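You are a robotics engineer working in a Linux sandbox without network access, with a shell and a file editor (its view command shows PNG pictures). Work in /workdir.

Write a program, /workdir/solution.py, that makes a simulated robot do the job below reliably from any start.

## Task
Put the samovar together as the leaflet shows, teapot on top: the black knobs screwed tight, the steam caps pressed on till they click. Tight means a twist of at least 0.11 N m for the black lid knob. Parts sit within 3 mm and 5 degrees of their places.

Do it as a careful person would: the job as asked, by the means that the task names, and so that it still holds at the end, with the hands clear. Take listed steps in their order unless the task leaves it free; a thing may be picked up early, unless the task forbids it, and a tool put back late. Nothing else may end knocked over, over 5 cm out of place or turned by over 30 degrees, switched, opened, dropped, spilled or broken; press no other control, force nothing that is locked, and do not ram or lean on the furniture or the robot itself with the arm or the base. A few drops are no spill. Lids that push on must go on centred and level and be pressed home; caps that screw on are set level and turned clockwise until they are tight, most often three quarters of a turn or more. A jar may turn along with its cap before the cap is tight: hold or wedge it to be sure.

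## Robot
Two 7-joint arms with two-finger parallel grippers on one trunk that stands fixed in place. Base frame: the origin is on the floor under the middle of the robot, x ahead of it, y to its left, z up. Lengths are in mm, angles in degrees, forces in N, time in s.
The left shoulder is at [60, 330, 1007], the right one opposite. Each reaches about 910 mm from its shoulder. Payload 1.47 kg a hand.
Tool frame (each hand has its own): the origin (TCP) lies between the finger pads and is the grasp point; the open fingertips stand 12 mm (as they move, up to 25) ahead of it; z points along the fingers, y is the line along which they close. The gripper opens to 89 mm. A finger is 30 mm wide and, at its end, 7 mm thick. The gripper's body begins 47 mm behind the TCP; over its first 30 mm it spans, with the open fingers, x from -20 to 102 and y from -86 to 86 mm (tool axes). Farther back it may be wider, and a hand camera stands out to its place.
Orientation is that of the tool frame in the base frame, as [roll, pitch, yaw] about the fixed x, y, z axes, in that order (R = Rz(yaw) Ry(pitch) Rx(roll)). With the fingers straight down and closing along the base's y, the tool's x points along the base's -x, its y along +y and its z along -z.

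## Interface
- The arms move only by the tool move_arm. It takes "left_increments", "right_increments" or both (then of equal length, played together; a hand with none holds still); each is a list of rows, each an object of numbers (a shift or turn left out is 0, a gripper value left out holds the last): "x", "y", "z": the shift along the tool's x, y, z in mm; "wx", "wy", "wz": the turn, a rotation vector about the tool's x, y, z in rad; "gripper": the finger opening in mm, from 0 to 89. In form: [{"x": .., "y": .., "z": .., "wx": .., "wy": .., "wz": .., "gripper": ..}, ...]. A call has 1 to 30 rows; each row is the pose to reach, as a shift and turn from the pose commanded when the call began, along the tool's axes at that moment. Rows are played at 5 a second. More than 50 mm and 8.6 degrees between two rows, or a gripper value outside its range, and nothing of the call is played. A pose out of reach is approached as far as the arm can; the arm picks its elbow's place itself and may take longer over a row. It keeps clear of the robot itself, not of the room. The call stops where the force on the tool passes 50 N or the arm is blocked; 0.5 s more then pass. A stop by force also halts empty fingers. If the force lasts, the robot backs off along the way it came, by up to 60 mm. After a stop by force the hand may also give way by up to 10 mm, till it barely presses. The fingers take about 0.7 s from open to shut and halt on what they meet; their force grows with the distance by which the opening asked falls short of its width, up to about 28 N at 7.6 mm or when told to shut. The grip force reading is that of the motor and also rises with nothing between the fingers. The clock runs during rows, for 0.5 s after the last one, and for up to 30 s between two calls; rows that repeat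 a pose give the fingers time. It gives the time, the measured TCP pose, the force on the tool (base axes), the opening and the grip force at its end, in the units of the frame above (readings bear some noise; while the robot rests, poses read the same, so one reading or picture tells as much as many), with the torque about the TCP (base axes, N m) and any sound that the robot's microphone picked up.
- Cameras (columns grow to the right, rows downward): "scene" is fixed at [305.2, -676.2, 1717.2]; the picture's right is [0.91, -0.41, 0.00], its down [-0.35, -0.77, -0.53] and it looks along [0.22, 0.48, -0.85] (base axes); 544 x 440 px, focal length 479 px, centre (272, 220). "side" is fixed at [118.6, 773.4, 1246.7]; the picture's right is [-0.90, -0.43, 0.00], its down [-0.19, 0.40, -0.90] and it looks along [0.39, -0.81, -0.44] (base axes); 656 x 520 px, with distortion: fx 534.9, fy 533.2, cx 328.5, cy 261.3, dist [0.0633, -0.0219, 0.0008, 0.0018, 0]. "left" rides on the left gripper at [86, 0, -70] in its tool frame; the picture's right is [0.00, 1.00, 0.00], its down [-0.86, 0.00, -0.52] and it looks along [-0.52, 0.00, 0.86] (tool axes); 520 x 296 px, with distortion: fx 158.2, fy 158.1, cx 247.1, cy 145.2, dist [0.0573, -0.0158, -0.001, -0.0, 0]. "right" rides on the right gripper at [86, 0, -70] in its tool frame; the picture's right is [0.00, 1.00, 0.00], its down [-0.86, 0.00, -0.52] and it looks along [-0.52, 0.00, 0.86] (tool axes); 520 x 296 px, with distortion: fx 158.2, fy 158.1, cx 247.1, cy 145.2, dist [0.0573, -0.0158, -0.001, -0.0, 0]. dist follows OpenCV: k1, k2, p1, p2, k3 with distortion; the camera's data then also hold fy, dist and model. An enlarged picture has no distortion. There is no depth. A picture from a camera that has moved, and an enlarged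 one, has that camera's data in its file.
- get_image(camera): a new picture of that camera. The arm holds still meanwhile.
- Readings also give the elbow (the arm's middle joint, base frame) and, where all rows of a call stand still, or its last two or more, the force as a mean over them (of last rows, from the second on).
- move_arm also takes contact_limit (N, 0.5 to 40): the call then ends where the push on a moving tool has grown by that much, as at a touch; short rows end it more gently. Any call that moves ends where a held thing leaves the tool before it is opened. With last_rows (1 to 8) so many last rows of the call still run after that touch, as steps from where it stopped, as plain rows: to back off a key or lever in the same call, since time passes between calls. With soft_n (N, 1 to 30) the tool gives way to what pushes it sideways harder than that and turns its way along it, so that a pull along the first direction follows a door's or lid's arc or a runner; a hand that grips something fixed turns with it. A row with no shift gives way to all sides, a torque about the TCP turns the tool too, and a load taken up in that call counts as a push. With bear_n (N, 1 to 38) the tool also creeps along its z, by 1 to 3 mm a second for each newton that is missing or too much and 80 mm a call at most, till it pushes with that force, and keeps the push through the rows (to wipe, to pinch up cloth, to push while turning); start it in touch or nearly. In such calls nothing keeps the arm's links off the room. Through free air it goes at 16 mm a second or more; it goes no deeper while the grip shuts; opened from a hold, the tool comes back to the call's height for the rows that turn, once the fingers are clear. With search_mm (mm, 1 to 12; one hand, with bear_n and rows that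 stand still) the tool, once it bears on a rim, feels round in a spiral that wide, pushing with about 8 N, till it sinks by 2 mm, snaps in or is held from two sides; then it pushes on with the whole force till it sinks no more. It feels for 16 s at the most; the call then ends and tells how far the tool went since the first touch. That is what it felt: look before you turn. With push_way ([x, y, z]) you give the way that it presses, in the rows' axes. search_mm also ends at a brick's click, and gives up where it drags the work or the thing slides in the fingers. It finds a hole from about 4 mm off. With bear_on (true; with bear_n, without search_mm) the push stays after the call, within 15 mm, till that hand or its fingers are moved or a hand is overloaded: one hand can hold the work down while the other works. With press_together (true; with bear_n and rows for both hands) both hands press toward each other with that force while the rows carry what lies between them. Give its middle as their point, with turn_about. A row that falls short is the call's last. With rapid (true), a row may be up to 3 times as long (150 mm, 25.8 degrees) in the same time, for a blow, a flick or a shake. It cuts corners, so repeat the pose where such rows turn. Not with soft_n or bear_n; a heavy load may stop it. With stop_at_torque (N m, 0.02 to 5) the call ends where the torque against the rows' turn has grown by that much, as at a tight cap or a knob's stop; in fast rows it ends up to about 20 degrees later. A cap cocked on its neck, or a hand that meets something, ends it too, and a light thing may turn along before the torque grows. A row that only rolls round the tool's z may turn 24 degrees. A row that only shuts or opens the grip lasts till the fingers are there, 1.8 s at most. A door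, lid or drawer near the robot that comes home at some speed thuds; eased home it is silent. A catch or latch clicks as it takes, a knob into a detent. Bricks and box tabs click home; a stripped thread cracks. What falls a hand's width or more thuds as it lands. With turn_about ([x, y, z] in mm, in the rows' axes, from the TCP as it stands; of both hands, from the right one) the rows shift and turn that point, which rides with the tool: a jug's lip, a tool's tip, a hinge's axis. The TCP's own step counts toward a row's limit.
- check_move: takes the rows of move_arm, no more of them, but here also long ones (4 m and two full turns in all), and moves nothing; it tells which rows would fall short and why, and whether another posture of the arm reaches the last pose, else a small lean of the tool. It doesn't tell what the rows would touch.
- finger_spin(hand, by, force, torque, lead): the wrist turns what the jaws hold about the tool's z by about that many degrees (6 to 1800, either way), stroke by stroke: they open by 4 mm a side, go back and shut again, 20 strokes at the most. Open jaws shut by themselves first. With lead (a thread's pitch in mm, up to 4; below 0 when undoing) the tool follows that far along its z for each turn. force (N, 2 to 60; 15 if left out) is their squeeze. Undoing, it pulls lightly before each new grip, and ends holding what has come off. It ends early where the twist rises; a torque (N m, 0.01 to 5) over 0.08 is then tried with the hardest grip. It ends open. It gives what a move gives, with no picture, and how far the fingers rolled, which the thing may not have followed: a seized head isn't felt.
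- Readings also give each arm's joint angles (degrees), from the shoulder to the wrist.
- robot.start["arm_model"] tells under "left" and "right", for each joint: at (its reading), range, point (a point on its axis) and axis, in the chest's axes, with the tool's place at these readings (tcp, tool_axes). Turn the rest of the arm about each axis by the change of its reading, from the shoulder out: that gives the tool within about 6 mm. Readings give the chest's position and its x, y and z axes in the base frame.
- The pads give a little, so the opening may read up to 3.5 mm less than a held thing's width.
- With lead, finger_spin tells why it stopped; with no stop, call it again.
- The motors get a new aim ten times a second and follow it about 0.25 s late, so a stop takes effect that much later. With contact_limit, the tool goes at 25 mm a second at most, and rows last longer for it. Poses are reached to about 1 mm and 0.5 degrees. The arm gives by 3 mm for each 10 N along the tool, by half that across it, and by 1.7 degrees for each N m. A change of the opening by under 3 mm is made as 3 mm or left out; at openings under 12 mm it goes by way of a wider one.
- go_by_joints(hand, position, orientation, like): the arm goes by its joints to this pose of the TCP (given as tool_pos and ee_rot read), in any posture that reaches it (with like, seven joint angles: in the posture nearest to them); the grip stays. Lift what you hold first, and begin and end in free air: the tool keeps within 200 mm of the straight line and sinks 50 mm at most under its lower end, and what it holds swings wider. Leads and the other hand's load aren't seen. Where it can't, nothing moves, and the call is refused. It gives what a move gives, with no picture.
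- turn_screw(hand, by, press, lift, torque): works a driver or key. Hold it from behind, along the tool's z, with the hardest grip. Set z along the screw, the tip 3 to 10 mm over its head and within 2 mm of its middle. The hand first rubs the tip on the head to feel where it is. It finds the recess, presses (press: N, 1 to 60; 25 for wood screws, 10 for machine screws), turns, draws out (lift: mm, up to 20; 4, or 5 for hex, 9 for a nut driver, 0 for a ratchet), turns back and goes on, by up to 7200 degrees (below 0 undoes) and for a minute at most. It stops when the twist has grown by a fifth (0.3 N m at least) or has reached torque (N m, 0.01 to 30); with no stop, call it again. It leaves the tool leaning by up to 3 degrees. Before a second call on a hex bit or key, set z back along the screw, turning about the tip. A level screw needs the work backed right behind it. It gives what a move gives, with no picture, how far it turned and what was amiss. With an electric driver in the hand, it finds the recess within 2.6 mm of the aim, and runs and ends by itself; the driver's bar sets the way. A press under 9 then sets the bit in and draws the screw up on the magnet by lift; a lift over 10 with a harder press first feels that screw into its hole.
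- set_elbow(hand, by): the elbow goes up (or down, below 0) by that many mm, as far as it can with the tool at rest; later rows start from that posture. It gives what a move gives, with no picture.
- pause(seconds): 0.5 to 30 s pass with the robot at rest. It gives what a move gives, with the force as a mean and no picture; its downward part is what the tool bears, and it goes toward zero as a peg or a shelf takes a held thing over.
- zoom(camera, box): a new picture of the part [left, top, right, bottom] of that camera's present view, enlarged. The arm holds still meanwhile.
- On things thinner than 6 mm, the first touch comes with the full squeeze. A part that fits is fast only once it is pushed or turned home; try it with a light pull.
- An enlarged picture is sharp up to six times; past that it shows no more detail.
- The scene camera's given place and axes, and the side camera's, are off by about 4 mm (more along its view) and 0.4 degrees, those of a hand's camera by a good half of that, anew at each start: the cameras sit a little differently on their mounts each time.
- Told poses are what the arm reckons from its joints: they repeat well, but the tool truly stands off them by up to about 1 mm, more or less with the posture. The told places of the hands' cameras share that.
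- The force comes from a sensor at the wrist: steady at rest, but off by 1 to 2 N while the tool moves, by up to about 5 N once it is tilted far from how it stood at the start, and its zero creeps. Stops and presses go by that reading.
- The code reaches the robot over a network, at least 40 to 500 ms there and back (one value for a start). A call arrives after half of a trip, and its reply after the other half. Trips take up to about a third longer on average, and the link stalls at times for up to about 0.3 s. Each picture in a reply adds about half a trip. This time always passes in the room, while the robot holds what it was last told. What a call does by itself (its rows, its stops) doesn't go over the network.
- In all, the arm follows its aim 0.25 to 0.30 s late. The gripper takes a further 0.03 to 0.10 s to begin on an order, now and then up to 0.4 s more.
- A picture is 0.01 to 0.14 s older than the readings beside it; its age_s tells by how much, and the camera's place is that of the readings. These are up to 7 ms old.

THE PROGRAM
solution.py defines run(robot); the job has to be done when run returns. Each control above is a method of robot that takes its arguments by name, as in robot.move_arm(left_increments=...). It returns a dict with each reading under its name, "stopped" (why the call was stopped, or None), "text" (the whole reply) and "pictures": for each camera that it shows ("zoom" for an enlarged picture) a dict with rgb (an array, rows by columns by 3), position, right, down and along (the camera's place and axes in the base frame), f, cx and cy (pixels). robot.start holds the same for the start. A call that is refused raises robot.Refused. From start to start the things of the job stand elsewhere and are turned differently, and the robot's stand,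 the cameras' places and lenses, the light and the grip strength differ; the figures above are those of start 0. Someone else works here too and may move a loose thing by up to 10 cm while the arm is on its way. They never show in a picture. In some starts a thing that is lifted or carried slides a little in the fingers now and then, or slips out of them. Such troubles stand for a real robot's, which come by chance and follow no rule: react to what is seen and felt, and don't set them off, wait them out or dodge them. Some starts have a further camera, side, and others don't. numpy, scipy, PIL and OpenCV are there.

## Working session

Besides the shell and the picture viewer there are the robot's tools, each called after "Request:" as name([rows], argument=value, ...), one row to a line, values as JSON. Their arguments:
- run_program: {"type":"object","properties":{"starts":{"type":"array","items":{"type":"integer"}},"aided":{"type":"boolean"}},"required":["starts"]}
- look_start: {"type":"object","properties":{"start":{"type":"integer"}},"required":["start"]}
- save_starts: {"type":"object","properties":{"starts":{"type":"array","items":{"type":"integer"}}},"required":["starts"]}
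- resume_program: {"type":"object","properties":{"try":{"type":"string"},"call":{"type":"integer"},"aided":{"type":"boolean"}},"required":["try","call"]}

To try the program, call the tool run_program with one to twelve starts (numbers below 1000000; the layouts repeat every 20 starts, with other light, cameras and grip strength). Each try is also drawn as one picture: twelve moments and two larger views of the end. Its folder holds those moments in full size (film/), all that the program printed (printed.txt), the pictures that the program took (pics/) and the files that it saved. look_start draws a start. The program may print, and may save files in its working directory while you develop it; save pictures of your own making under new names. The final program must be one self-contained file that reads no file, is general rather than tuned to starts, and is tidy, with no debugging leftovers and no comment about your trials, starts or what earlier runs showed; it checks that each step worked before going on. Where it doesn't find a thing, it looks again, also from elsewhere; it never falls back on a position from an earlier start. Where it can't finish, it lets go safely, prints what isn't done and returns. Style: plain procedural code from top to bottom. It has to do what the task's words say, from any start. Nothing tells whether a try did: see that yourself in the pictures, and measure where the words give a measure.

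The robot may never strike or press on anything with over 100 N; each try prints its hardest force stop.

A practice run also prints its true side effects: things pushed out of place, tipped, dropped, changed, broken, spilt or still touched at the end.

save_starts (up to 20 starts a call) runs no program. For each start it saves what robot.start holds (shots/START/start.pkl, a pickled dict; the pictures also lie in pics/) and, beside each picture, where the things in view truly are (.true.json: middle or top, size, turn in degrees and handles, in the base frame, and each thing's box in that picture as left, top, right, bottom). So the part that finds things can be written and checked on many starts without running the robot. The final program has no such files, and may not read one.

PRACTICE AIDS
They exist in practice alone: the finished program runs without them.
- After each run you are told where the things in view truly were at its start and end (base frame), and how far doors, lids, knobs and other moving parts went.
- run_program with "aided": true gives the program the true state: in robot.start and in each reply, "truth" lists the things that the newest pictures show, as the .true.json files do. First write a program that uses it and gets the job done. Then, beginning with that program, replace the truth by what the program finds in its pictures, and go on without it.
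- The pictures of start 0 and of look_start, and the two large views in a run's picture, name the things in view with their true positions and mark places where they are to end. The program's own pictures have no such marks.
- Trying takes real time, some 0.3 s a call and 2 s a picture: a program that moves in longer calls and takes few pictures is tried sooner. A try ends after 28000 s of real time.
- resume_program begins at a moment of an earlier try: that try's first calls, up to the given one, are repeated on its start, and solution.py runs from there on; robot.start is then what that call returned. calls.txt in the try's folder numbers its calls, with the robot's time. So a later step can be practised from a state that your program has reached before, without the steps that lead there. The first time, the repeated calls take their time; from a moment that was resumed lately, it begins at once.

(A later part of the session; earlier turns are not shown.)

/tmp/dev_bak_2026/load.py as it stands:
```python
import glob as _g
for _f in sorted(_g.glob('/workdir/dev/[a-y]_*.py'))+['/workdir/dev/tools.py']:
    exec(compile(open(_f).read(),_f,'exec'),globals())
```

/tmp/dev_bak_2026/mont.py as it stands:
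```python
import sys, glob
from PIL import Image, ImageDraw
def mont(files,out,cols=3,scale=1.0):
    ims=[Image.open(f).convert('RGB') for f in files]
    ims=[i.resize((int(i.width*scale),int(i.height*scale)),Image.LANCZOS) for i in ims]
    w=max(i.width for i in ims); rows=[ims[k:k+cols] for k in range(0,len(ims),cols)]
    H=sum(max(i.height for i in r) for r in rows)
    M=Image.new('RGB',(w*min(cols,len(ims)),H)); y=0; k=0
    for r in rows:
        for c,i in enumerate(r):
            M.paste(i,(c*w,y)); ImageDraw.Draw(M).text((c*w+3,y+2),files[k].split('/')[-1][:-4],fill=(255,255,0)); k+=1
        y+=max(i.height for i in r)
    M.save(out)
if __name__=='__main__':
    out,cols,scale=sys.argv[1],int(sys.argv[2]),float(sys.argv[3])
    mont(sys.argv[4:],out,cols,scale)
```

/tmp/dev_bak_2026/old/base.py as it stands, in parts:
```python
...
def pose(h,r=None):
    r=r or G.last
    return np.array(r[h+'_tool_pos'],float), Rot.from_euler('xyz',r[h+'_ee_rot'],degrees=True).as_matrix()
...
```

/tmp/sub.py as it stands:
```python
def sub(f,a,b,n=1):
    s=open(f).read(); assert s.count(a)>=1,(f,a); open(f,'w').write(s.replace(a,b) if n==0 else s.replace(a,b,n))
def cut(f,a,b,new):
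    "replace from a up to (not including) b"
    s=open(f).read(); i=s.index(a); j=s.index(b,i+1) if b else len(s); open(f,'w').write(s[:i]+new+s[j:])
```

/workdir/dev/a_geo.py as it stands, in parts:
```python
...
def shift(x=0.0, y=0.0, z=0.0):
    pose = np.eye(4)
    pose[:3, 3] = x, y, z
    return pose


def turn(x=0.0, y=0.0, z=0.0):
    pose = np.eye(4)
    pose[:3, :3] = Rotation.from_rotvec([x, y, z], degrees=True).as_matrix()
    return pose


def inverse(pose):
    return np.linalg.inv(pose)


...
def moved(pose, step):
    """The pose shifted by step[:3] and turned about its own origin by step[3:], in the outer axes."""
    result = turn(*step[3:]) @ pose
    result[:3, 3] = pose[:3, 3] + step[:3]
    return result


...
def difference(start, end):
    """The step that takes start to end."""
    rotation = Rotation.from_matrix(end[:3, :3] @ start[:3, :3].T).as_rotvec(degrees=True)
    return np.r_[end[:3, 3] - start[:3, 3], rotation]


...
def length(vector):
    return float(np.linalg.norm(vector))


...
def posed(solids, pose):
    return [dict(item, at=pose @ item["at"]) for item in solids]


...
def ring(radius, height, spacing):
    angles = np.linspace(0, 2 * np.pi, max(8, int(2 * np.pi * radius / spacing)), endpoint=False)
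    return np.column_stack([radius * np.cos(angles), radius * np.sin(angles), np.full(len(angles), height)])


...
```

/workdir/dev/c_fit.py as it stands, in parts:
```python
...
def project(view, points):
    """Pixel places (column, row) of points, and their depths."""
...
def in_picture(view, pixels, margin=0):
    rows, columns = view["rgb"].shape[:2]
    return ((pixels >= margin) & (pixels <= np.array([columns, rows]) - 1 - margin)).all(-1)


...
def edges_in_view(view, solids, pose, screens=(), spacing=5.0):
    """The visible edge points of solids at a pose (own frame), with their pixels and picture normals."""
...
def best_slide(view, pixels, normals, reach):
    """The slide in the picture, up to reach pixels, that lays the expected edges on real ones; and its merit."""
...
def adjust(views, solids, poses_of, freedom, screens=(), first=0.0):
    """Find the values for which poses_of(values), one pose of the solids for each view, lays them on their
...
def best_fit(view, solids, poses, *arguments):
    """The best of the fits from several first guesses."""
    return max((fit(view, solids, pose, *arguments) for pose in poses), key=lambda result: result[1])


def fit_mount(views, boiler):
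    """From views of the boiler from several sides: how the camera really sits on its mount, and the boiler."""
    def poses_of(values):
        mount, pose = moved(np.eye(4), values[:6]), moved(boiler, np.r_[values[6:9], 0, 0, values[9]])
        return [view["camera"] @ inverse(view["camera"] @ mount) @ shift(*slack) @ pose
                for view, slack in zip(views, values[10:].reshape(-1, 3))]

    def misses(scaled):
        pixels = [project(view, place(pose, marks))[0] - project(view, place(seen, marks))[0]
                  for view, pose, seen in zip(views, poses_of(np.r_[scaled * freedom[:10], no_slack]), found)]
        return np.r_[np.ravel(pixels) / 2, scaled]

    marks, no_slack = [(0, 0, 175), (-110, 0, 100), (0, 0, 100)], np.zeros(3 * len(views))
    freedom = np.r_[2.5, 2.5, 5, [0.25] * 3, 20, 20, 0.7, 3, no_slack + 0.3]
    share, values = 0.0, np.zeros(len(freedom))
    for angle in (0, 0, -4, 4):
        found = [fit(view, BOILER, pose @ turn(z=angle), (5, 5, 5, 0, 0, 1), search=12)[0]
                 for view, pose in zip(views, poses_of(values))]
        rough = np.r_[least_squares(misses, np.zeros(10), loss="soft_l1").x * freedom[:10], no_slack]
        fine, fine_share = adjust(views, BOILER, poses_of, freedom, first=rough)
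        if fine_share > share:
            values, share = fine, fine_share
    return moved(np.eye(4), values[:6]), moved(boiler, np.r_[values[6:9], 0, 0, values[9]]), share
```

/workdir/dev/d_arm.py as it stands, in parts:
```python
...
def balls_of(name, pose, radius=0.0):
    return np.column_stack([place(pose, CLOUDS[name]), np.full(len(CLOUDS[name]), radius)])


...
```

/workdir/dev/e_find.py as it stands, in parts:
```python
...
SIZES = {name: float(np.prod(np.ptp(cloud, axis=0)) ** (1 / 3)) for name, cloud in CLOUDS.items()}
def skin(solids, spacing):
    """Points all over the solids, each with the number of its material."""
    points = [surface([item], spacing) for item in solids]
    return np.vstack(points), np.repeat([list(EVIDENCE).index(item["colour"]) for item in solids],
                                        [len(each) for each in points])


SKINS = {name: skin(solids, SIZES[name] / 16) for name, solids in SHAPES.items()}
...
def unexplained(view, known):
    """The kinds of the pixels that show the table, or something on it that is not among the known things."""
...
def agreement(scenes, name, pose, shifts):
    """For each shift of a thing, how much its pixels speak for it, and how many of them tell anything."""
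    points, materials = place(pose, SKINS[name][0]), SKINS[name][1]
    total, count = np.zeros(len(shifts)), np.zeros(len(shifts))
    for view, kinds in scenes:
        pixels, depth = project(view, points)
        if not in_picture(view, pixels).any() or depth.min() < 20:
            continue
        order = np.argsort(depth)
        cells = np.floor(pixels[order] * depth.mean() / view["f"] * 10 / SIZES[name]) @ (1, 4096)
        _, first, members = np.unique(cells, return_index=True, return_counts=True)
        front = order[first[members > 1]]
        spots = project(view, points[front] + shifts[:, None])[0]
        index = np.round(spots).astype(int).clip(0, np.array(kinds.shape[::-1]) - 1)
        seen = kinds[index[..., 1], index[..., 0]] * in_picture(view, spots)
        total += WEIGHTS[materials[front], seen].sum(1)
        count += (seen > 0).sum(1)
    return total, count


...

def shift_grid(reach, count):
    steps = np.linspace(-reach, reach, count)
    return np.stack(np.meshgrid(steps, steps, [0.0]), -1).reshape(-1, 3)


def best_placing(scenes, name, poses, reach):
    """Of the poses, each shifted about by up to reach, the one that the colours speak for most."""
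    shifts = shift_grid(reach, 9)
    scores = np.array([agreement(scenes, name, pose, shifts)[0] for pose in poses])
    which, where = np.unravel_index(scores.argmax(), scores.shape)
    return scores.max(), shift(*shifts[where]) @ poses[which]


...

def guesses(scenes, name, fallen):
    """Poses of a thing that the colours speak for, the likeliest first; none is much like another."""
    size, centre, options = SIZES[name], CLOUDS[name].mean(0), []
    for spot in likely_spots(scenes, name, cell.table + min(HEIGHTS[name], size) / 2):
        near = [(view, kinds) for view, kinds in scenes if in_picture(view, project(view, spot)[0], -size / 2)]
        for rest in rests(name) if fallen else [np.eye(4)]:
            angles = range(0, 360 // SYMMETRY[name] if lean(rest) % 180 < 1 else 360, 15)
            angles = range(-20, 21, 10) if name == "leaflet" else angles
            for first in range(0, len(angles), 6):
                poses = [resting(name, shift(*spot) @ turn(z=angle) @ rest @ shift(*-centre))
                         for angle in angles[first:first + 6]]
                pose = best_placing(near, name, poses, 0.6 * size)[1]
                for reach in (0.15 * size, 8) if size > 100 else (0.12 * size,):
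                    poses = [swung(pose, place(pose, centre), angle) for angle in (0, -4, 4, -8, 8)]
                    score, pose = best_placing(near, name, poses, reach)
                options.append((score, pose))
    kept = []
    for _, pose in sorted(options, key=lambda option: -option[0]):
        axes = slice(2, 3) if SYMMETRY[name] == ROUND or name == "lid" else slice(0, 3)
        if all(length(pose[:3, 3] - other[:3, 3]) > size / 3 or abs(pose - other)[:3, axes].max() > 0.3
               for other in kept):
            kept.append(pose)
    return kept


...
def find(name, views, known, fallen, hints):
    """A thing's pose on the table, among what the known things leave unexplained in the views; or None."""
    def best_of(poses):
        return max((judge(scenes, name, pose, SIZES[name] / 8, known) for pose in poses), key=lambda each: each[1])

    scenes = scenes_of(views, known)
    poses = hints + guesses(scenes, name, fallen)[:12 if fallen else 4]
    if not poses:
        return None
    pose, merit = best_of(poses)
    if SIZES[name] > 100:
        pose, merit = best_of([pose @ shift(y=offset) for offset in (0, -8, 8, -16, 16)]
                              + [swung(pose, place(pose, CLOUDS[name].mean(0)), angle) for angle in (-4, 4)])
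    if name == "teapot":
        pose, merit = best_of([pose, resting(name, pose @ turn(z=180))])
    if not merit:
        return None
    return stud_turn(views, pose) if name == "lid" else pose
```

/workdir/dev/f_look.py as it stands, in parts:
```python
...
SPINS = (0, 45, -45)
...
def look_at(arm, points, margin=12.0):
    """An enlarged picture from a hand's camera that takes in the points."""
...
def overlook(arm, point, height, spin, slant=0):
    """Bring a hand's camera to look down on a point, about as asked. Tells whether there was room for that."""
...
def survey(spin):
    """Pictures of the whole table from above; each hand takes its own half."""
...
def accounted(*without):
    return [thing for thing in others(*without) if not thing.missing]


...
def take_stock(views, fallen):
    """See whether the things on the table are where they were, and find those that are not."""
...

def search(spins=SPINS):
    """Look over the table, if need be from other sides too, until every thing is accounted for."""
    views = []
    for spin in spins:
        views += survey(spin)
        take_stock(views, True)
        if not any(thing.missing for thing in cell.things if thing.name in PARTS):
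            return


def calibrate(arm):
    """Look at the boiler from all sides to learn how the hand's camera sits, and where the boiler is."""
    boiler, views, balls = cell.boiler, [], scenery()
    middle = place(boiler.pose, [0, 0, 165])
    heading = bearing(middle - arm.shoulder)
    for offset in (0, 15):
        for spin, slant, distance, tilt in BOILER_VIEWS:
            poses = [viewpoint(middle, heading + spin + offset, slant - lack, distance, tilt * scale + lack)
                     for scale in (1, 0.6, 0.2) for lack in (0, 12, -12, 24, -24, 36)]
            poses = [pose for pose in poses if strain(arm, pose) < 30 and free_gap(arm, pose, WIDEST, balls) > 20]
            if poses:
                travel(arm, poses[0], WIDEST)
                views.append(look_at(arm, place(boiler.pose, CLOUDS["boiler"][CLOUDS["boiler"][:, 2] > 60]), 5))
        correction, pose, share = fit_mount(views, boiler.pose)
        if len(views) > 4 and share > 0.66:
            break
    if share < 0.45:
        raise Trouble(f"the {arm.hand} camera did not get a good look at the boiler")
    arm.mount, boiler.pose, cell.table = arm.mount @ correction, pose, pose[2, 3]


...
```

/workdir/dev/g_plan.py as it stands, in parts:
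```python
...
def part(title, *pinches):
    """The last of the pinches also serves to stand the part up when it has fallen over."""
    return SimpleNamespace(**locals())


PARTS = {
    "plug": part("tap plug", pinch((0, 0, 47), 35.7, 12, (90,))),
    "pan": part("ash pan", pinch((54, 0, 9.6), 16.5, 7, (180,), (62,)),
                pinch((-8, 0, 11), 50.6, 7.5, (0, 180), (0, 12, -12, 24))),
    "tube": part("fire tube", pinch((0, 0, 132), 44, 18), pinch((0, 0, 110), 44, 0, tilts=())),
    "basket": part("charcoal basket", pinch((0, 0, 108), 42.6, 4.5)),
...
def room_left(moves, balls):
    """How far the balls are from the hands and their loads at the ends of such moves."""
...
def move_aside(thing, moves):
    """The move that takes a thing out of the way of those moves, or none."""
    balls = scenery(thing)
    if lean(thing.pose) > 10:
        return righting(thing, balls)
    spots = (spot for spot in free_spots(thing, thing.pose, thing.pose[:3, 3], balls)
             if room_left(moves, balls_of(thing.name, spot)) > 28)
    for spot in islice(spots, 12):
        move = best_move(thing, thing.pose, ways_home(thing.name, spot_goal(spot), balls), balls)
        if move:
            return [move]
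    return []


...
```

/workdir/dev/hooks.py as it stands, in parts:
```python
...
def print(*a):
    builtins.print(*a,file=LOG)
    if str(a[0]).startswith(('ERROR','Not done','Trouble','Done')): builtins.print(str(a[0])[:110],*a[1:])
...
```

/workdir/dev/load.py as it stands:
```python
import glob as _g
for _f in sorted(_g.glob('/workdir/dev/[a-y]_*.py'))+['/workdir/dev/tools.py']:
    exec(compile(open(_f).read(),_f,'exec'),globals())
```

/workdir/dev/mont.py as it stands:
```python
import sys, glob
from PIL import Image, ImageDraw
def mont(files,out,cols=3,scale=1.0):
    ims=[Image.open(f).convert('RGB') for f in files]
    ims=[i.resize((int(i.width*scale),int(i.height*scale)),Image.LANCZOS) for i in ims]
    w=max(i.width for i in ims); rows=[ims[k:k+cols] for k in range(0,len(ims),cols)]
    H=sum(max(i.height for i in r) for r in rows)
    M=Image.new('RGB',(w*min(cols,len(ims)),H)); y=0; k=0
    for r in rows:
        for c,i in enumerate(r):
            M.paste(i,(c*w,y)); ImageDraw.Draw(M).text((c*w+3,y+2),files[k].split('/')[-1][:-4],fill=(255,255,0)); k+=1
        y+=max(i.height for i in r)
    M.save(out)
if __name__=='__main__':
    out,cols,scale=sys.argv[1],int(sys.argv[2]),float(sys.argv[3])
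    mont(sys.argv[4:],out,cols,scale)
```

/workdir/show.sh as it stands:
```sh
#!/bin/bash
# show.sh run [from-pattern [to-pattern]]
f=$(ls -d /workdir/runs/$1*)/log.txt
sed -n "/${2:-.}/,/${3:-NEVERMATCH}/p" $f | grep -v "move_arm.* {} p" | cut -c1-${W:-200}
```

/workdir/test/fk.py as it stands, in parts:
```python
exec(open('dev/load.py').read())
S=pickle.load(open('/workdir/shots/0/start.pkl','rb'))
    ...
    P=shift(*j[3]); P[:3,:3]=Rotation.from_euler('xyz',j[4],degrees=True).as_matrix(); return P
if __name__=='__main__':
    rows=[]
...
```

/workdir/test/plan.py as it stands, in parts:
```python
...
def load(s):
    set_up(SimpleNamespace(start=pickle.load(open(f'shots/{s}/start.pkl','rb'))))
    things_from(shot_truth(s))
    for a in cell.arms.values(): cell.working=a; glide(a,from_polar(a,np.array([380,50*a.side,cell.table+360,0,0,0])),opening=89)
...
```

```bash
cd /workdir && python - <<'E'
exec(open('/tmp/sub.py').read())
f='dev/g_plan.py'
sub(f,'''             if room_left(moves, balls_of(thing.name, spot)) > 28)''','''             if length(spot[:2, 3] - cell.boiler.pose[:2, 3]) > 200
             and room_left(moves, balls_of(thing.name, spot)) > 28)''')
E
W=190 ./show.sh 023_start64 "state 10" "state 12"; echo; W=190 ./show.sh 023_start67 "state 10" "NEVER" | head -60
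```

```text
  == state 10 at call 417
STEP teapot final  right [501.9 -341.1 818.6 | az -48.7 lean 16.0] [546.2 90.5 1052.6 | az 15.1 lean 16.0] [-30. -20. -16. 114.  -5.  85.   6.] real 1045
  fit70 #421 locate teapot share 0.73 d[-0.62  0.55 -0.09  0.    0.   -0.09] -> [501.0 -340.3 739.3 | az 26.2 lean 0.0]
    #423 t890 move_arm right n2 {'contact_limit': 3} p[501.2, -340.6, 818.3] F[-0.7, -0.2, -0.5] T[0.01, -0.11, 0.03] o70.8 g0.1  {'hardest press of base, trunk or arm so far': '54 N', 'stop
  fit71 #426 check_hold teapot share 0.74 d[-0.52  0.46 -0.28  0.47  0.46  0.33] -> [500.1 -340.0 784.3 | az 26.6 lean 0.6]
  fit72 #429 sight teapot share 0.84 d[-0.11 -0.18  0.03  0.    0.    0.  ] -> [545.8 90.3 982.4 | az 0.0 lean 0.0]
  fit73 #430 check_hold teapot share 0.71 d[ 1.67  0.29  0.74  0.15 -1.34  0.73] -> [546.8 90.3 1003.3 | az 91.0 lean 1.4]
    #432 t904 move_arm right n3 {'contact_limit': 4} p[545.4, 90.1, 1052.4] F[-1.0, 0.3, -2.3] T[-0.04, -0.19, -0.04] o55.1 g27.7 stopped in row 3 (right hand): touch {'hardest press of base
  fit74 #435 seen_pose teapot share 0.68 d[ 0.32  0.34  0.27  0.1  -0.73  0.45] -> [546.1 90.6 973.7 | az 90.6 lean 0.7]
  == state 11 at call 435
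STEP strainer final  left [329.1 -175.1 799.1 | az -94.0 lean 8.0] [546.0 93.4 1062.1 | az -89.4 lean 8.0] [-44. -19.  -5. 114.  -2.  85.   2.] real 1074
  fit75 #441 locate strainer share 0.80 d[-0.49 -0.35 -0.06  0.    0.    0.  ] -> [328.4 -178.2 739.3 | az -94.0 lean 0.0]
    #443 t931 move_arm left n2 {'contact_limit': 3} p[328.4, -175.3, 799.3] F[0.1, -1.0, -1.4] T[0.11, 0.04, 0.02] o68.7 g0.2  {'hardest press of base, trunk or arm so far': '54 N', 'stops s
  fit76 #446 check_hold strainer share 0.86 d[-0.14 -0.18  0.09 -0.01  0.15  0.13] -> [328.0 -178.8 783.9 | az -93.9 lean 0.2]
  fit77 #449 sight strainer share 0.64 d[-0.82  0.28 -0.01  0.    0.    0.  ] -> [545.3 90.9 1028.4 | az 0.0 lean 0.0]
  fit78 #450 check_hold strainer share 0.89 d[-0.02  0.02 -0.02 -0.    0.06  0.05] -> [546.1 90.4 1051.5 | az -89.4 lean 0.2]
    #452 t946 move_arm left n6 {'contact_limit': 4} p[545.4, 93.1, 1062.4] F[0.4, -0.9, -0.8] T[0.12, 0.06, 0.02] o51.3 g27.8 stopped in row 6 (left hand): touch {'hardest press of base, tru
  fit79 #455 seen_pose strainer share 0.97 d[ 0.02 -0.57  0.28  0.22 -0.01 -0.  ] -> [545.3 90.3 1002.7 | az -89.4 lean 0.2]
  == state 12 at call 455

  == state 10 at call 461
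STEP teapot final  right [305.2 -376.1 817.2 | az -11.4 lean 8.0] [444.0 -9.4 1051.2 | az 166.1 lean 8.0] [-37. -19. -10. 114.  -4.  85.   3.] real 1092
  fit91 #465 locate teapot share 0.81 d[-0.18  0.05  0.41  0.    0.    0.07] -> [302.5 -375.5 739.8 | az -86.4 lean 0.0]
    #467 t923 move_arm right n2 {'contact_limit': 3} p[305.0, -375.7, 817.7] F[-0.8, -0.3, 0.7] T[0.05, -0.13, 0.0] o70.8 g0.1  
Trouble with the teapot: stopped in row 3 (right hand): the held thing left the tool
  recover #469
    #470 t928 pause right n0 {'seconds': 1} p[305.2, -375.5, 862.1] F[-0.88, -0.29, 0.7] T[0.05, -0.13, 0.0] o0.0 g15.8  
    #471 t928 move_arm right n1 {'contact_limit': 12} p[305.2, -375.5, 862.1] F[-0.8, -0.1, 0.8] T[0.02, -0.13, 0.01] o0.0 g15.6  
  look_for teapot 8 True [308.1 -375.4 739.4 | az -89.7 lean 0.0] L0 2s
  look_for teapot 2 True [307.2 -375.1 739.4 | az -89.7 lean 0.0] L0 2s
  stock93 #493 missing []
STEP teapot final  right [309.5 -376.4 817.2 | az -29.7 lean 8.0] [444.2 -8.7 1051.2 | az 151.1 lean 8.0] [-13. -30.  12. 149.  -4.  72. -38.] real 1151
  fit94 #495 locate teapot share 0.82 d[0.22 0.16 0.3  0.   0.   0.12] -> [307.4 -375.0 739.7 | az -89.6 lean 0.0]
    #497 t982 move_arm right n2 {'contact_limit': 3} p[309.9, -376.3, 817.4] F[-0.5, -0.3, 1.0] T[0.04, -0.09, -0.01] o70.8 g0.1  
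  fit95 #500 check_hold teapot share 0.84 d[-0.25  0.28  0.15  0.12  0.08  0.43] -> [306.8 -374.6 785.0 | az -89.2 lean 0.2]
Trouble with the teapot: stopped in row 13 (right hand): the held thing left the tool
  recover #502
    #503 t996 pause right n0 {'seconds': 1} p[443.4, -8.4, 1080.8] F[-0.46, -0.32, 0.63] T[0.05, -0.02, 0.02] o0.0 g23.5  
  look_for teapot 8 True NONE 0s
  stock96 #523 missing ['teapot']
  look_for teapot 16 True NONE 0s
  stock97 #540 missing ['teapot']
  look_for teapot 24 True NONE 0s
  stock98 #558 missing ['teapot']
STEP teapot final seated right [309.5 -376.4 817.2 | az -29.7 lean 8.0] [444.2 -8.7 1051.2 | az 151.1 lean 8.0] [ -5. -62.  25. 147.  -7.  87.  80.] real 1265
  fit99 #561 locate teapot share 0.31 d[-0.64 -0.46  0.77  0.47 -0.53 -0.  ] -> [445.9 -10.5 974.1 | az 91.1 lean 0.7]
Trouble with the teapot: it is not where it was
  recover #561
    #562 t1115 pause right n0 {'seconds': 1} p[442.2, -7.4, 1080.0] F[-0.56, -0.82, 1.04] T[0.16, -0.06, 0.04] o70.8 g0.0  
  look_for teapot 8 True NONE 0s
  stock100 #582 missing ['teapot']
  look_for teapot 16 True NONE 0s
  stock101 #599 missing ['teapot']
    #610 t1210 go_by_joints left n0 {'hand': 'left', 'position': [304.3, 621.2, 1099.1], 'orientation': [-179.9, 0.0, 49.99999999999999], 'like': [-50, -25, 0, 115, 0, 88, 0]} p[304.4, 620.7
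  look_for teapot 24 True NONE 1s
  stock102 #618 missing ['teapot']
STEP teapot final seated right [309.5 -376.4 817.2 | az -29.7 lean 8.0] [444.2 -8.7 1051.2 | az 151.1 lean 8.0] [  1. -60.  22. 147. -11.  88.  84.] real 1350
  fit103 #621 locate teapot share 0.36 d[-0.62 -1.26  1.28 -0.92  0.27 -0.59] -> [445.9 -11.3 974.6 | az 90.5 lean 1.0]
Trouble with the teapot: it is not where it was
  recover #621
    #622 t1238 pause right n0 {'seconds': 1} p[442.2, -7.8, 1079.9] F[-0.19, -0.61, 1.4] T[0.13, -0.03, 0.03] o70.8 g0.1  
  look_for teapot 8 True NONE 0s
  stock104 #641 missing ['teapot']
  look_for teapot 16 True NONE 0s
  stock105 #658 missing ['teapot']
  look_for teapot 24 True NONE 0s
  stock106 #676 missing ['teapot']
STEP teapot final seated right [309.5 -376.4 817.2 | az -29.7 lean 8.0] [444.2 -8.7 1051.2 | az 151.1 lean 8.0] [  6. -58.  20. 147. -14.  89.  88.] real 1428
  fit107 #679 locate teapot share 0.36 d[-1.17 -0.88  1.57 -0.83  0.67 -1.21] -> [445.4 -10.9 974.9 | az 89.8 lean 1.1]
Trouble with the teapot: it is not where it was
  recover #679
    #680 t1358 pause right n0 {'seconds': 1} p[442.5, -8.4, 1080.8] F[-0.08, -0.85, 1.6] T[0.15, 0.02, 0.03] o70.8 g0.0  
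  look_for teapot 8 True NONE 0s
  stock108 #699 missing ['teapot']
  look_for teapot 16 True NONE 0s
  stock109 #716 missing ['teapot']
  look_for teapot 24 True NONE 0s
  stock110 #734 missing ['teapot']
STEP teapot final seated right [309.5 -376.4 817.2 | az -29.7 lean 8.0] [444.2 -8.7 1051.2 | az 151.1 lean 8.0] [  9. -57.  18. 146. -15.  90.  90.] real 1511
  fit111 #737 locate teapot share 0.34 d[-0.71 -1.02  1.19 -0.67  0.15 -0.56] -> [445.8 -11.0 974.6 | az 90.5 lean 0.7]
```

```bash
cd /workdir && R=runs/023_start64; python dev/mont.py pics/m.png 3 1 $R/fit071.jpg $R/fit073.jpg $R/fit074.jpg $R/fit077.jpg runs/023_start67/fit099.jpg runs/023_start67/fit103.jpg; python -c "
from PIL import Image; print(Image.open('/workdir/pics/m.png').size)"
```

```text
(1560, 590)
```

View /workdir/pics/m.png

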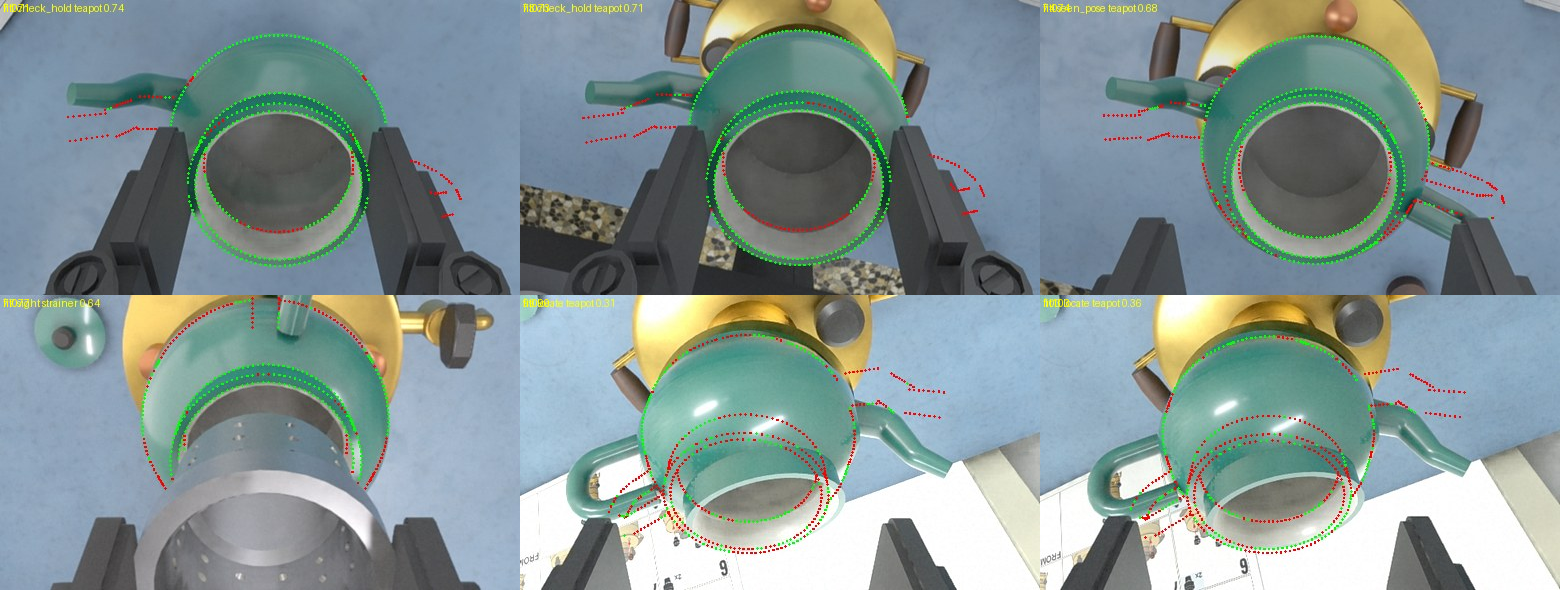

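```bash
cd /workdir && R=runs/023_start64; grep -n "teapot" $R/log.txt | head -8 | cut -c1-150; python dev/mont.py pics/m.png 2 1.3 $R/fit070.jpg $R/fit071.jpg
```

```text
9:  look_for teapot 8 False [502.7 -340.0 739.4 | az 26.2 lean 0.0] L0 5s
15:  look_for teapot lid 8 False [688.5 117.3 739.4 | az 8.0 lean 0.0] L0 1s
24:  look_for teapot 2 False [501.6 -340.8 739.4 | az 26.3 lean 0.0] L0 1s
374:STEP teapot final  right [501.9 -341.1 818.6 | az -48.7 lean 16.0] [546.2 90.5 1052.6 | az 15.1 lean 16.0] [-30. -20. -16. 114.  -5.  85.   6.] re
378:  fit70 #421 locate teapot share 0.73 d[-0.62  0.55 -0.09  0.    0.   -0.09] -> [501.0 -340.3 739.3 | az 26.2 lean 0.0]
383:  fit71 #426 check_hold teapot share 0.74 d[-0.52  0.46 -0.28  0.47  0.46  0.33] -> [500.1 -340.0 784.3 | az 26.6 lean 0.6]
386:  fit72 #429 sight teapot share 0.84 d[-0.11 -0.18  0.03  0.    0.    0.  ] -> [545.8 90.3 982.4 | az 0.0 lean 0.0]
387:  fit73 #430 check_hold teapot share 0.71 d[ 1.67  0.29  0.74  0.15 -1.34  0.73] -> [546.8 90.3 1003.3 | az 91.0 lean 1.4]
```

View /workdir/pics/m.png

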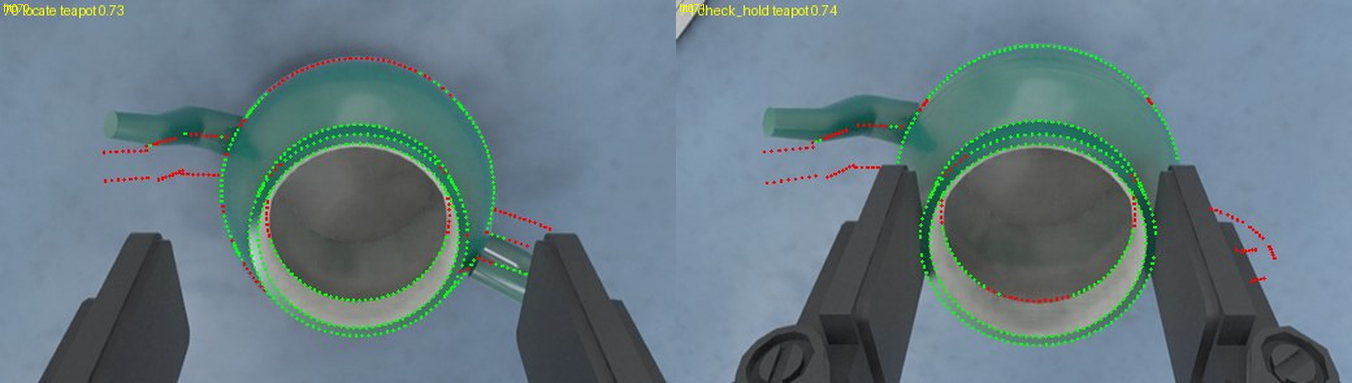

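```bash
cd /workdir && cat > test/spin.py <<'E'
exec(open('dev/load.py').read())
def work(f):
    out=[]
    for v in pickle.load(open(f,'rb')):
        if v[1] in('locate','check_hold','seen_pose') and v[2] in('teapot','lid'):
            n,who,name,view,p0,p,tool=v; t=time.time()
            cover=list(view['hand'])+posed(SHAPES[name][:1],p)
            A=list(range(-44,45,4)); fits=[fit(view,SHAPES[name][1:],p@turn(z=a),(0.3,0.3,0.3,0,0,2),cover,0,p) for a in A]
            ang=np.array([difference(np.eye(4),inverse(p)@q)[5] for q,s in fits]); sh=np.array([s for q,s in fits])
            near=abs(ang)<2.5; k=np.where(~near,sh,0).argmax()
            npts=len(edges_in_view(view,SHAPES[name][1:],p,cover)[0])
            out.append((f[5:16],n,who,name,npts,round(sh[A.index(0)],2),round(ang[A.index(0)],1),round(sh[k],2),round(ang[k],1),round(time.time()-t,1)))
    return out
if __name__=='__main__':
    from multiprocessing import Pool
    R=[r for rs in Pool(2).map(work,sorted(glob.glob('runs/02[0-3]*/views.pkl'))) for r in rs]
    pickle.dump(R,open('/tmp/spin.pkl','wb'))
    for name in('teapot','lid'):
        for who in('locate','check_hold','seen_pose'):
            S=[r for r in R if r[2]==who and r[3]==name]; a=np.array([r[4:] for r in S])
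            print(name,who,len(S),'pts',np.percentile(a[:,0],[0,10,50]),'own',np.percentile(a[:,1],[0,10,50]),'ang',np.percentile(abs(a[:,2]),[50,90,100]),'other',np.percentile(a[:,3],[50,90,100]),'t',a[:,5].mean())
    for r in R:
        if r[7]-r[5]>0.0: print(*r)
E
OMP_NUM_THREADS=1 timeout 570 python test/spin.py | cut -c1-200 | tail -60
```

```text
teapot locate 35 pts [43. 48. 80.] own [0.16 0.19 0.85] ang [0.  0.1 0.8] other [0.32 0.42 0.88] t 0.5285714285714286
teapot check_hold 59 pts [36.  41.8 62. ] own [0.08 0.2  0.82] ang [0.  0.1 1.1] other [0.33 0.42 0.65] t 0.535593220338983
teapot seen_pose 24 pts [44.  52.  79.5] own [0.2  0.77 0.84] ang [0.  0.1 0.9] other [0.36 0.41 0.72] t 0.5416666666666666
lid locate 38 pts [89.  89.  98.5] own [0.05 0.1  0.79] ang [0.  0.1 0.2] other [0.22 0.28 0.41] t 0.6184210526315791
lid check_hold 59 pts [62. 71. 90.] own [0.62 0.7  0.77] ang [0.  0.1 0.1] other [0.26 0.33 0.39] t 0.6
lid seen_pose 27 pts [ 95.   97.2 100. ] own [0.46 0.54 0.61] ang [0.  0.1 0.1] other [0.21 0.29 0.33] t 0.6037037037037037
022_start56 124 locate teapot 95 0.16 -0.8 0.36 -8.6 0.5
022_start56 125 check_hold teapot 67 0.2 -0.2 0.31 -11.2 0.6
022_start56 126 check_hold teapot 64 0.24 -0.0 0.26 -7.6 0.5
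022_start56 127 check_hold teapot 69 0.11 0.2 0.35 -4.0 0.8
022_start56 128 check_hold teapot 70 0.17 -0.1 0.26 -10.8 0.5
022_start56 129 check_hold teapot 44 0.08 -0.1 0.28 32.5 0.5
022_start56 130 check_hold teapot 64 0.19 0.0 0.26 -11.2 0.5
022_start60 55 locate lid 89 0.05 -0.1 0.12 -24.4 0.5
022_start60 59 locate lid 89 0.09 0.2 0.15 -32.1 0.5
022_start60 63 locate lid 89 0.1 0.1 0.12 4.3 0.6
022_start60 67 locate lid 89 0.11 0.2 0.13 4.1 0.5
022_start60 71 locate lid 89 0.08 -0.2 0.15 -44.7 0.5
022_start60 75 locate lid 89 0.08 -0.1 0.11 11.8 0.5
023_start64 70 locate teapot 69 0.17 -0.1 0.88 -9.8 0.5
023_start64 71 check_hold teapot 65 0.08 0.1 0.64 -10.5 0.6
023_start64 73 check_hold teapot 71 0.14 1.1 0.65 -10.8 0.6
023_start64 74 seen_pose teapot 95 0.2 0.9 0.72 -11.3 0.6
023_start67 99 locate teapot 99 0.21 -0.3 0.34 -16.7 0.6
023_start67 103 locate teapot 96 0.19 0.1 0.42 -12.8 0.6
023_start67 107 locate teapot 97 0.25 -0.2 0.45 -12.4 0.5
023_start67 111 locate teapot 96 0.2 0.1 0.43 -19.9 0.5
023_start67 115 locate teapot 98 0.19 -0.0 0.4 -19.8 0.6
```

```bash
cd /workdir && python - <<'E'
import glob,re,pickle,numpy as np
for f in sorted(glob.glob('runs/0[12][0-9]_*/log.txt')):
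    if f[5:8] in('022',): continue
    L=open(f).read().split('\n'); name=None; b=None
    for i,l in enumerate(L):
        m=re.search(r'fit_mount.*\[(\S+) (\S+) \S+ \|',l)
        if m: b=np.array([float(m[1]),float(m[2])])
        if l.startswith('STEP'): name=l[5:].split(' final')[0].split(' relay')[0]; t0=None
        m=re.search(r"#\d+ t(\d+) move_arm.*'contact_limit': 3",l)
        if m and name: t0=int(m[1])
        if l.startswith('Trouble') and ('left the' in l):
            for k in L[i:i+6]:
                m=re.search(r't(\d+) pause.*p\[(\S+), (\S+), (\S+)\]',k)
                if m and b is not None: print(f[5:16],name,int(m[1])-(t0 or 0),'s  r=%.0f z=%.0f'%(np.hypot(*(np.array([float(m[2]),float(m[3])])-b)),float(m[4])-740),end=' | '); break
print()
E
```

```text
019_start49 knob 8 s  r=120 z=267 | 020_start43 pan 8 s  r=226 z=52 | 020_start43 crown 9 s  r=247 z=269 | 020_start43 teapot lid 6 s  r=192 z=119 | 020_start47 teapot lid 5 s  r=170 z=72 | 020_start47 strainer 11 s  r=202 z=380 | 020_start51 teapot 7 s  r=220 z=237 | 023_start67 pan 5 s  r=348 z=73 | 023_start67 teapot 5 s  r=391 z=122 | 023_start67 teapot 14 s  r=3 z=341 | 023_start68 basket 5 s  r=336 z=176 | 023_start69 cap 9 s  r=220 z=184 | 023_start70 lid 8 s  r=249 z=110 | 023_start70 teapot lid 4 s  r=170 z=86 | 023_start73 basket 6 s  r=156 z=175 | 023_start73 strainer 6 s  r=412 z=106 | 
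```

```bash
cd /workdir && python - <<'E'
exec(open('/tmp/sub.py').read())
f='dev/c_fit.py'
sub(f,'''def fit_mount(views, boiler):''','''def true_spin(view, name, pose, screens):
    """The round body of the lid or the teapot fits however it is turned: go by what stands out from it."""
    if name not in ("lid", "teapot"):
        return pose
    features, cover = SHAPES[name][1:], list(screens) + posed(SHAPES[name][:1], pose)
    for angles in [0], range(0, 360 // SYMMETRY[name], 4):
        poses = [pose @ turn(z=angle) for angle in angles]
        found, share = best_fit(view, features, poses, (0, 0, 0, 0, 0, 2), cover, 0, pose)
        if share > 0.45:
            return found
    return pose


def fit_mount(views, boiler):''')

f='dev/e_find.py'
sub(f,'''        spots = project(view, points[front] + shifts[:, None])[0]
        index = np.round(spots).astype(int).clip(0, np.array(kinds.shape[::-1]) - 1)
        seen = kinds[index[..., 1], index[..., 0]] * in_picture(view, spots)
''','''        spots, depth = project(view, points[front] + shifts[:, None])
        columns, rows = np.moveaxis(np.round(spots).astype(int).clip(0, np.array(kinds.shape[::-1]) - 1), -1, 0)
        seen = kinds[rows, columns] * in_picture(view, spots)
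        if "depths" in view:
            seen *= depth < view["depths"][rows, columns] + 5
''')
sub(f,'''def best_placing(scenes, name, poses, reach):
    """Of the poses, each shifted about by up to reach, the one that the colours speak for most."""
    shifts = shift_grid(reach, 9)
''','''def best_placing(scenes, name, poses, shifts):
    """Of the poses, each with each of the shifts, the one that the colours speak for most, after its score."""
''')
sub(f,'''def shift_grid(reach, count):
    steps = np.linspace(-reach, reach, count)
    return np.stack(np.meshgrid(steps, steps, [0.0]), -1).reshape(-1, 3)
''','''def shift_grid(reach, count=9, level=True):
    steps = np.linspace(-reach, reach, count)
    return np.stack(np.meshgrid(steps, steps, [0.0] if level else steps), -1).reshape(-1, 3)
''')
sub(f,'best_placing(near, name, poses, 0.6 * size)','best_placing(near, name, poses, shift_grid(0.6 * size))')
sub(f,'best_placing(near, name, poses, reach)','best_placing(near, name, poses, shift_grid(reach))')
sub(f,'''                options.append((score, pose))
    kept = []
    for _, pose in sorted(options, key=lambda option: -option[0]):
        axes = slice(2, 3) if SYMMETRY[name] == ROUND or name == "lid" else slice(0, 3)
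        if all(length(pose[:3, 3] - other[:3, 3]) > size / 3 or abs(pose - other)[:3, axes].max() > 0.3
               for other in kept):
            kept.append(pose)
    return kept
''','''                options.append((score, pose))
    return distinct(name, options, 12 if fallen else 4)
''')
sub(f,'''def guesses(scenes, name, fallen):
    """Poses of a thing that the colours speak for, the likeliest first; none is much like another."""
''','''def distinct(name, options, count):
    """Of (score, pose) pairs so many of the best poses, none much like another."""
    axes, kept = slice(2, 3) if SYMMETRY[name] == ROUND or name == "lid" else slice(0, 3), []
    for _, pose in sorted(options, key=lambda option: -option[0]):
        if len(kept) < count and all(length(pose[:3, 3] - other[:3, 3]) > SIZES[name] / 3
                                     or abs(pose - other)[:3, axes].max() > 0.3 for other in kept):
            kept.append(pose)
    return kept


def guesses(scenes, name, fallen):
    """Poses of a thing on the table that the colours speak for."""
''')
sub(f,'guesses(scenes, name, fallen)[:12 if fallen else 4]','guesses(scenes, name, fallen)')
open(f,'a').write('''

# ---------------------------------------------------------------- finding what has fallen onto the samovar

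def scene_aloft(view, name, solids, known):
    """A view with the depths of the solids, and the kinds of its pixels but for where those look like the part."""
    points, materials = skin(solids, 1.5)
    pixels, depth = project(view, points)
    seen, codes = in_picture(view, pixels), np.full(view["rgb"].shape[:2], 16 * 2000 - 1)
    columns, rows = np.round(pixels[seen]).astype(int).T
    np.minimum.at(codes, (rows, columns), 16 * depth[seen].astype(int) + materials[seen])
    depths, nearest = np.divmod(ndimage.minimum_filter(codes, 5), 16)
    return dict(view, depths=depths), unexplained(view, known) * ~np.isin(nearest, SKINS[name][1])


def leanings(steepest, spacing):
    """Turns that tip the upright over to all sides, up to an angle."""
    return [turn(z=heading) @ turn(y=tilt) @ turn(z=-heading) for tilt in range(0, steepest + 1, spacing)
            for heading in np.linspace(0, 360, int(360 / spacing * np.sin(np.radians(tilt))) + 1, endpoint=False)]


def guesses_aloft(scenes, name, middle):
    """Poses of a part near a point, in any attitude, that the colours speak for."""
    size, centred = SIZES[name], shift(*-CLOUDS[name].mean(0))
    spots = middle + shift_grid(110, min(int(600 / size), 24), False)
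    scores = np.max([agreement(scenes, name, shift(*middle) @ tilt @ centred, spots - middle)[0]
                     for tilt in leanings(90, 90)], axis=0)
    attitudes = [tilt @ turn(z=spin) @ centred for tilt in leanings(180, 20)
                 for spin in range(0, 360 // SYMMETRY[name], 30 if name != "lid" else 180)]
    options = []
    for _ in range(2):
        spot = spots[scores.argmax()]
        scores[np.linalg.norm(spots - spot, axis=1) < size] = -np.inf
        options += [best_placing(scenes, name, [shift(*spot) @ attitude], shift_grid(size / 3, 5, False))
                    for attitude in attitudes]
    return [best_placing(scenes, name, [pose], shift_grid(size / 8, 5, False))[1]
            for pose in distinct(name, options, 12)]


def guesses_near(views, name, goal, cover):
    """Poses of a part that is on its way into its seat, straight or askew, that the edges speak for."""
    options = []
    for distance, tilt in product(np.linspace(0, goal.entry, int(goal.entry / 12) + 2), leanings(24, 12)):
        pose = shift(*goal.mouth) @ tilt @ shift(*goal.way * distance - goal.mouth) @ goal.pose
        effects, slides, merit = [], [], 0.0
        for view in views:
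            _, pixels, normals = edges_in_view(view, SHAPES[name], pose, cover)
            pixel, depth = project(view, goal.mouth)
            slide, more = best_slide(view, pixels, normals, 9 * view["f"] / depth)
            effects.append((project(view, goal.mouth + np.eye(3))[0] - pixel).T)
            slides.append(slide)
            merit += more
        step = np.linalg.lstsq(np.vstack(effects), np.concatenate(slides), rcond=0.1)[0]
        options.append((merit, shift(*step) @ pose))
    return [goal.pose] + [pose for _, pose in sorted(options, key=lambda option: -option[0])[:8]]


def judge_aloft(scenes, name, pose, cover):
    """Fit a part to some scenes, free to move every way. Gives its pose and how well they bear it out, or 0."""
    views, centre = [view for view, _ in scenes], shift(*CLOUDS[name].mean(0))
    freedom = (4, 4, 4, 6, 6, 0 if SYMMETRY[name] == ROUND else 6)
    for _ in range(2):
        values, share = adjust(views, SHAPES[name], lambda values: [
            pose @ centre @ moved(np.eye(4), values) @ inverse(centre)] * len(views), freedom, cover)
        pose = pose @ centre @ moved(np.eye(4), values) @ inverse(centre)
    total, count = agreement(scenes, name, pose, np.zeros((1, 3)))
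    colour = total[0] / (count[0] + 15)
    return pose, (colour + share) * (colour > -0.1 and share > 0.5)


def find_aloft(name, views, goal, known):
    """A part's pose on or in the samovar, or None."""
    solids = [item for thing in known if thing.fitted for item in posed(SHAPES[thing.name], thing.pose)]
    scenes = [scene_aloft(view, name, solids, [thing for thing in known if not thing.fitted]) for view in views]
    poses = guesses_aloft(scenes, name, np.r_[cell.boiler.pose[:2, 3], max(goal.mouth[2], cell.table + 170)])
    poses += guesses_near(views, name, goal, solids)
    pose, merit = max((judge_aloft(scenes, name, pose, solids) for pose in poses), key=lambda each: each[1])
    return true_spin(views[0], name, pose, solids) if merit else None
''')

f='dev/f_look.py'
cut(f,'def search(','def calibrate','''def look_aloft(thing, goal):
    """Look for a part on and in the samovar, from three sides."""
    middle = np.r_[cell.boiler.pose[:2, 3], max(goal.mouth[2], cell.table + 150)]
    arm, rim = cell.arms["left" if middle[1] > 0 else "right"], np.vstack([middle + ring(85, 0, 20), goal.mouth])
    views = [look_at(arm, rim, 20) for spin in (0, -60, 60) if overlook(arm, middle, 190, spin, 25)]
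    pose = find_aloft(thing.name, views, goal, accounted(thing)) if len(views) > 1 else None
    if pose is not None:
        thing.pose, thing.missing = pose, False


def search(spins=SPINS, move=None):
    """Look over the table, if need be from other sides too, until every thing is accounted for. What was lost on a
    move to the samovar may lie on that."""
    views = []
    for spin in spins:
        views += survey(spin)
        take_stock(views, True)
        if move and move.thing.missing:
            look_aloft(move.thing, move.goal)
        if not any(thing.missing for thing in cell.things if thing.name in PARTS):
            return


''')
E
grep -n "mouth\|spot_goal(" dev/g_plan.py | head
```

```text
178:def spot_goal(pose):
205:        first = second and best_move(thing, thing.pose, ways_home(thing.name, spot_goal(spot), balls), balls)
236:    goal, poses, balls = spot_goal(None), [], scenery(thing)
284:        goal = spot_goal(laid_at(thing.name, spot, turn(z=angle) @ thing.pose))
300:        move = best_move(thing, thing.pose, ways_home(thing.name, spot_goal(spot), balls), balls)
```

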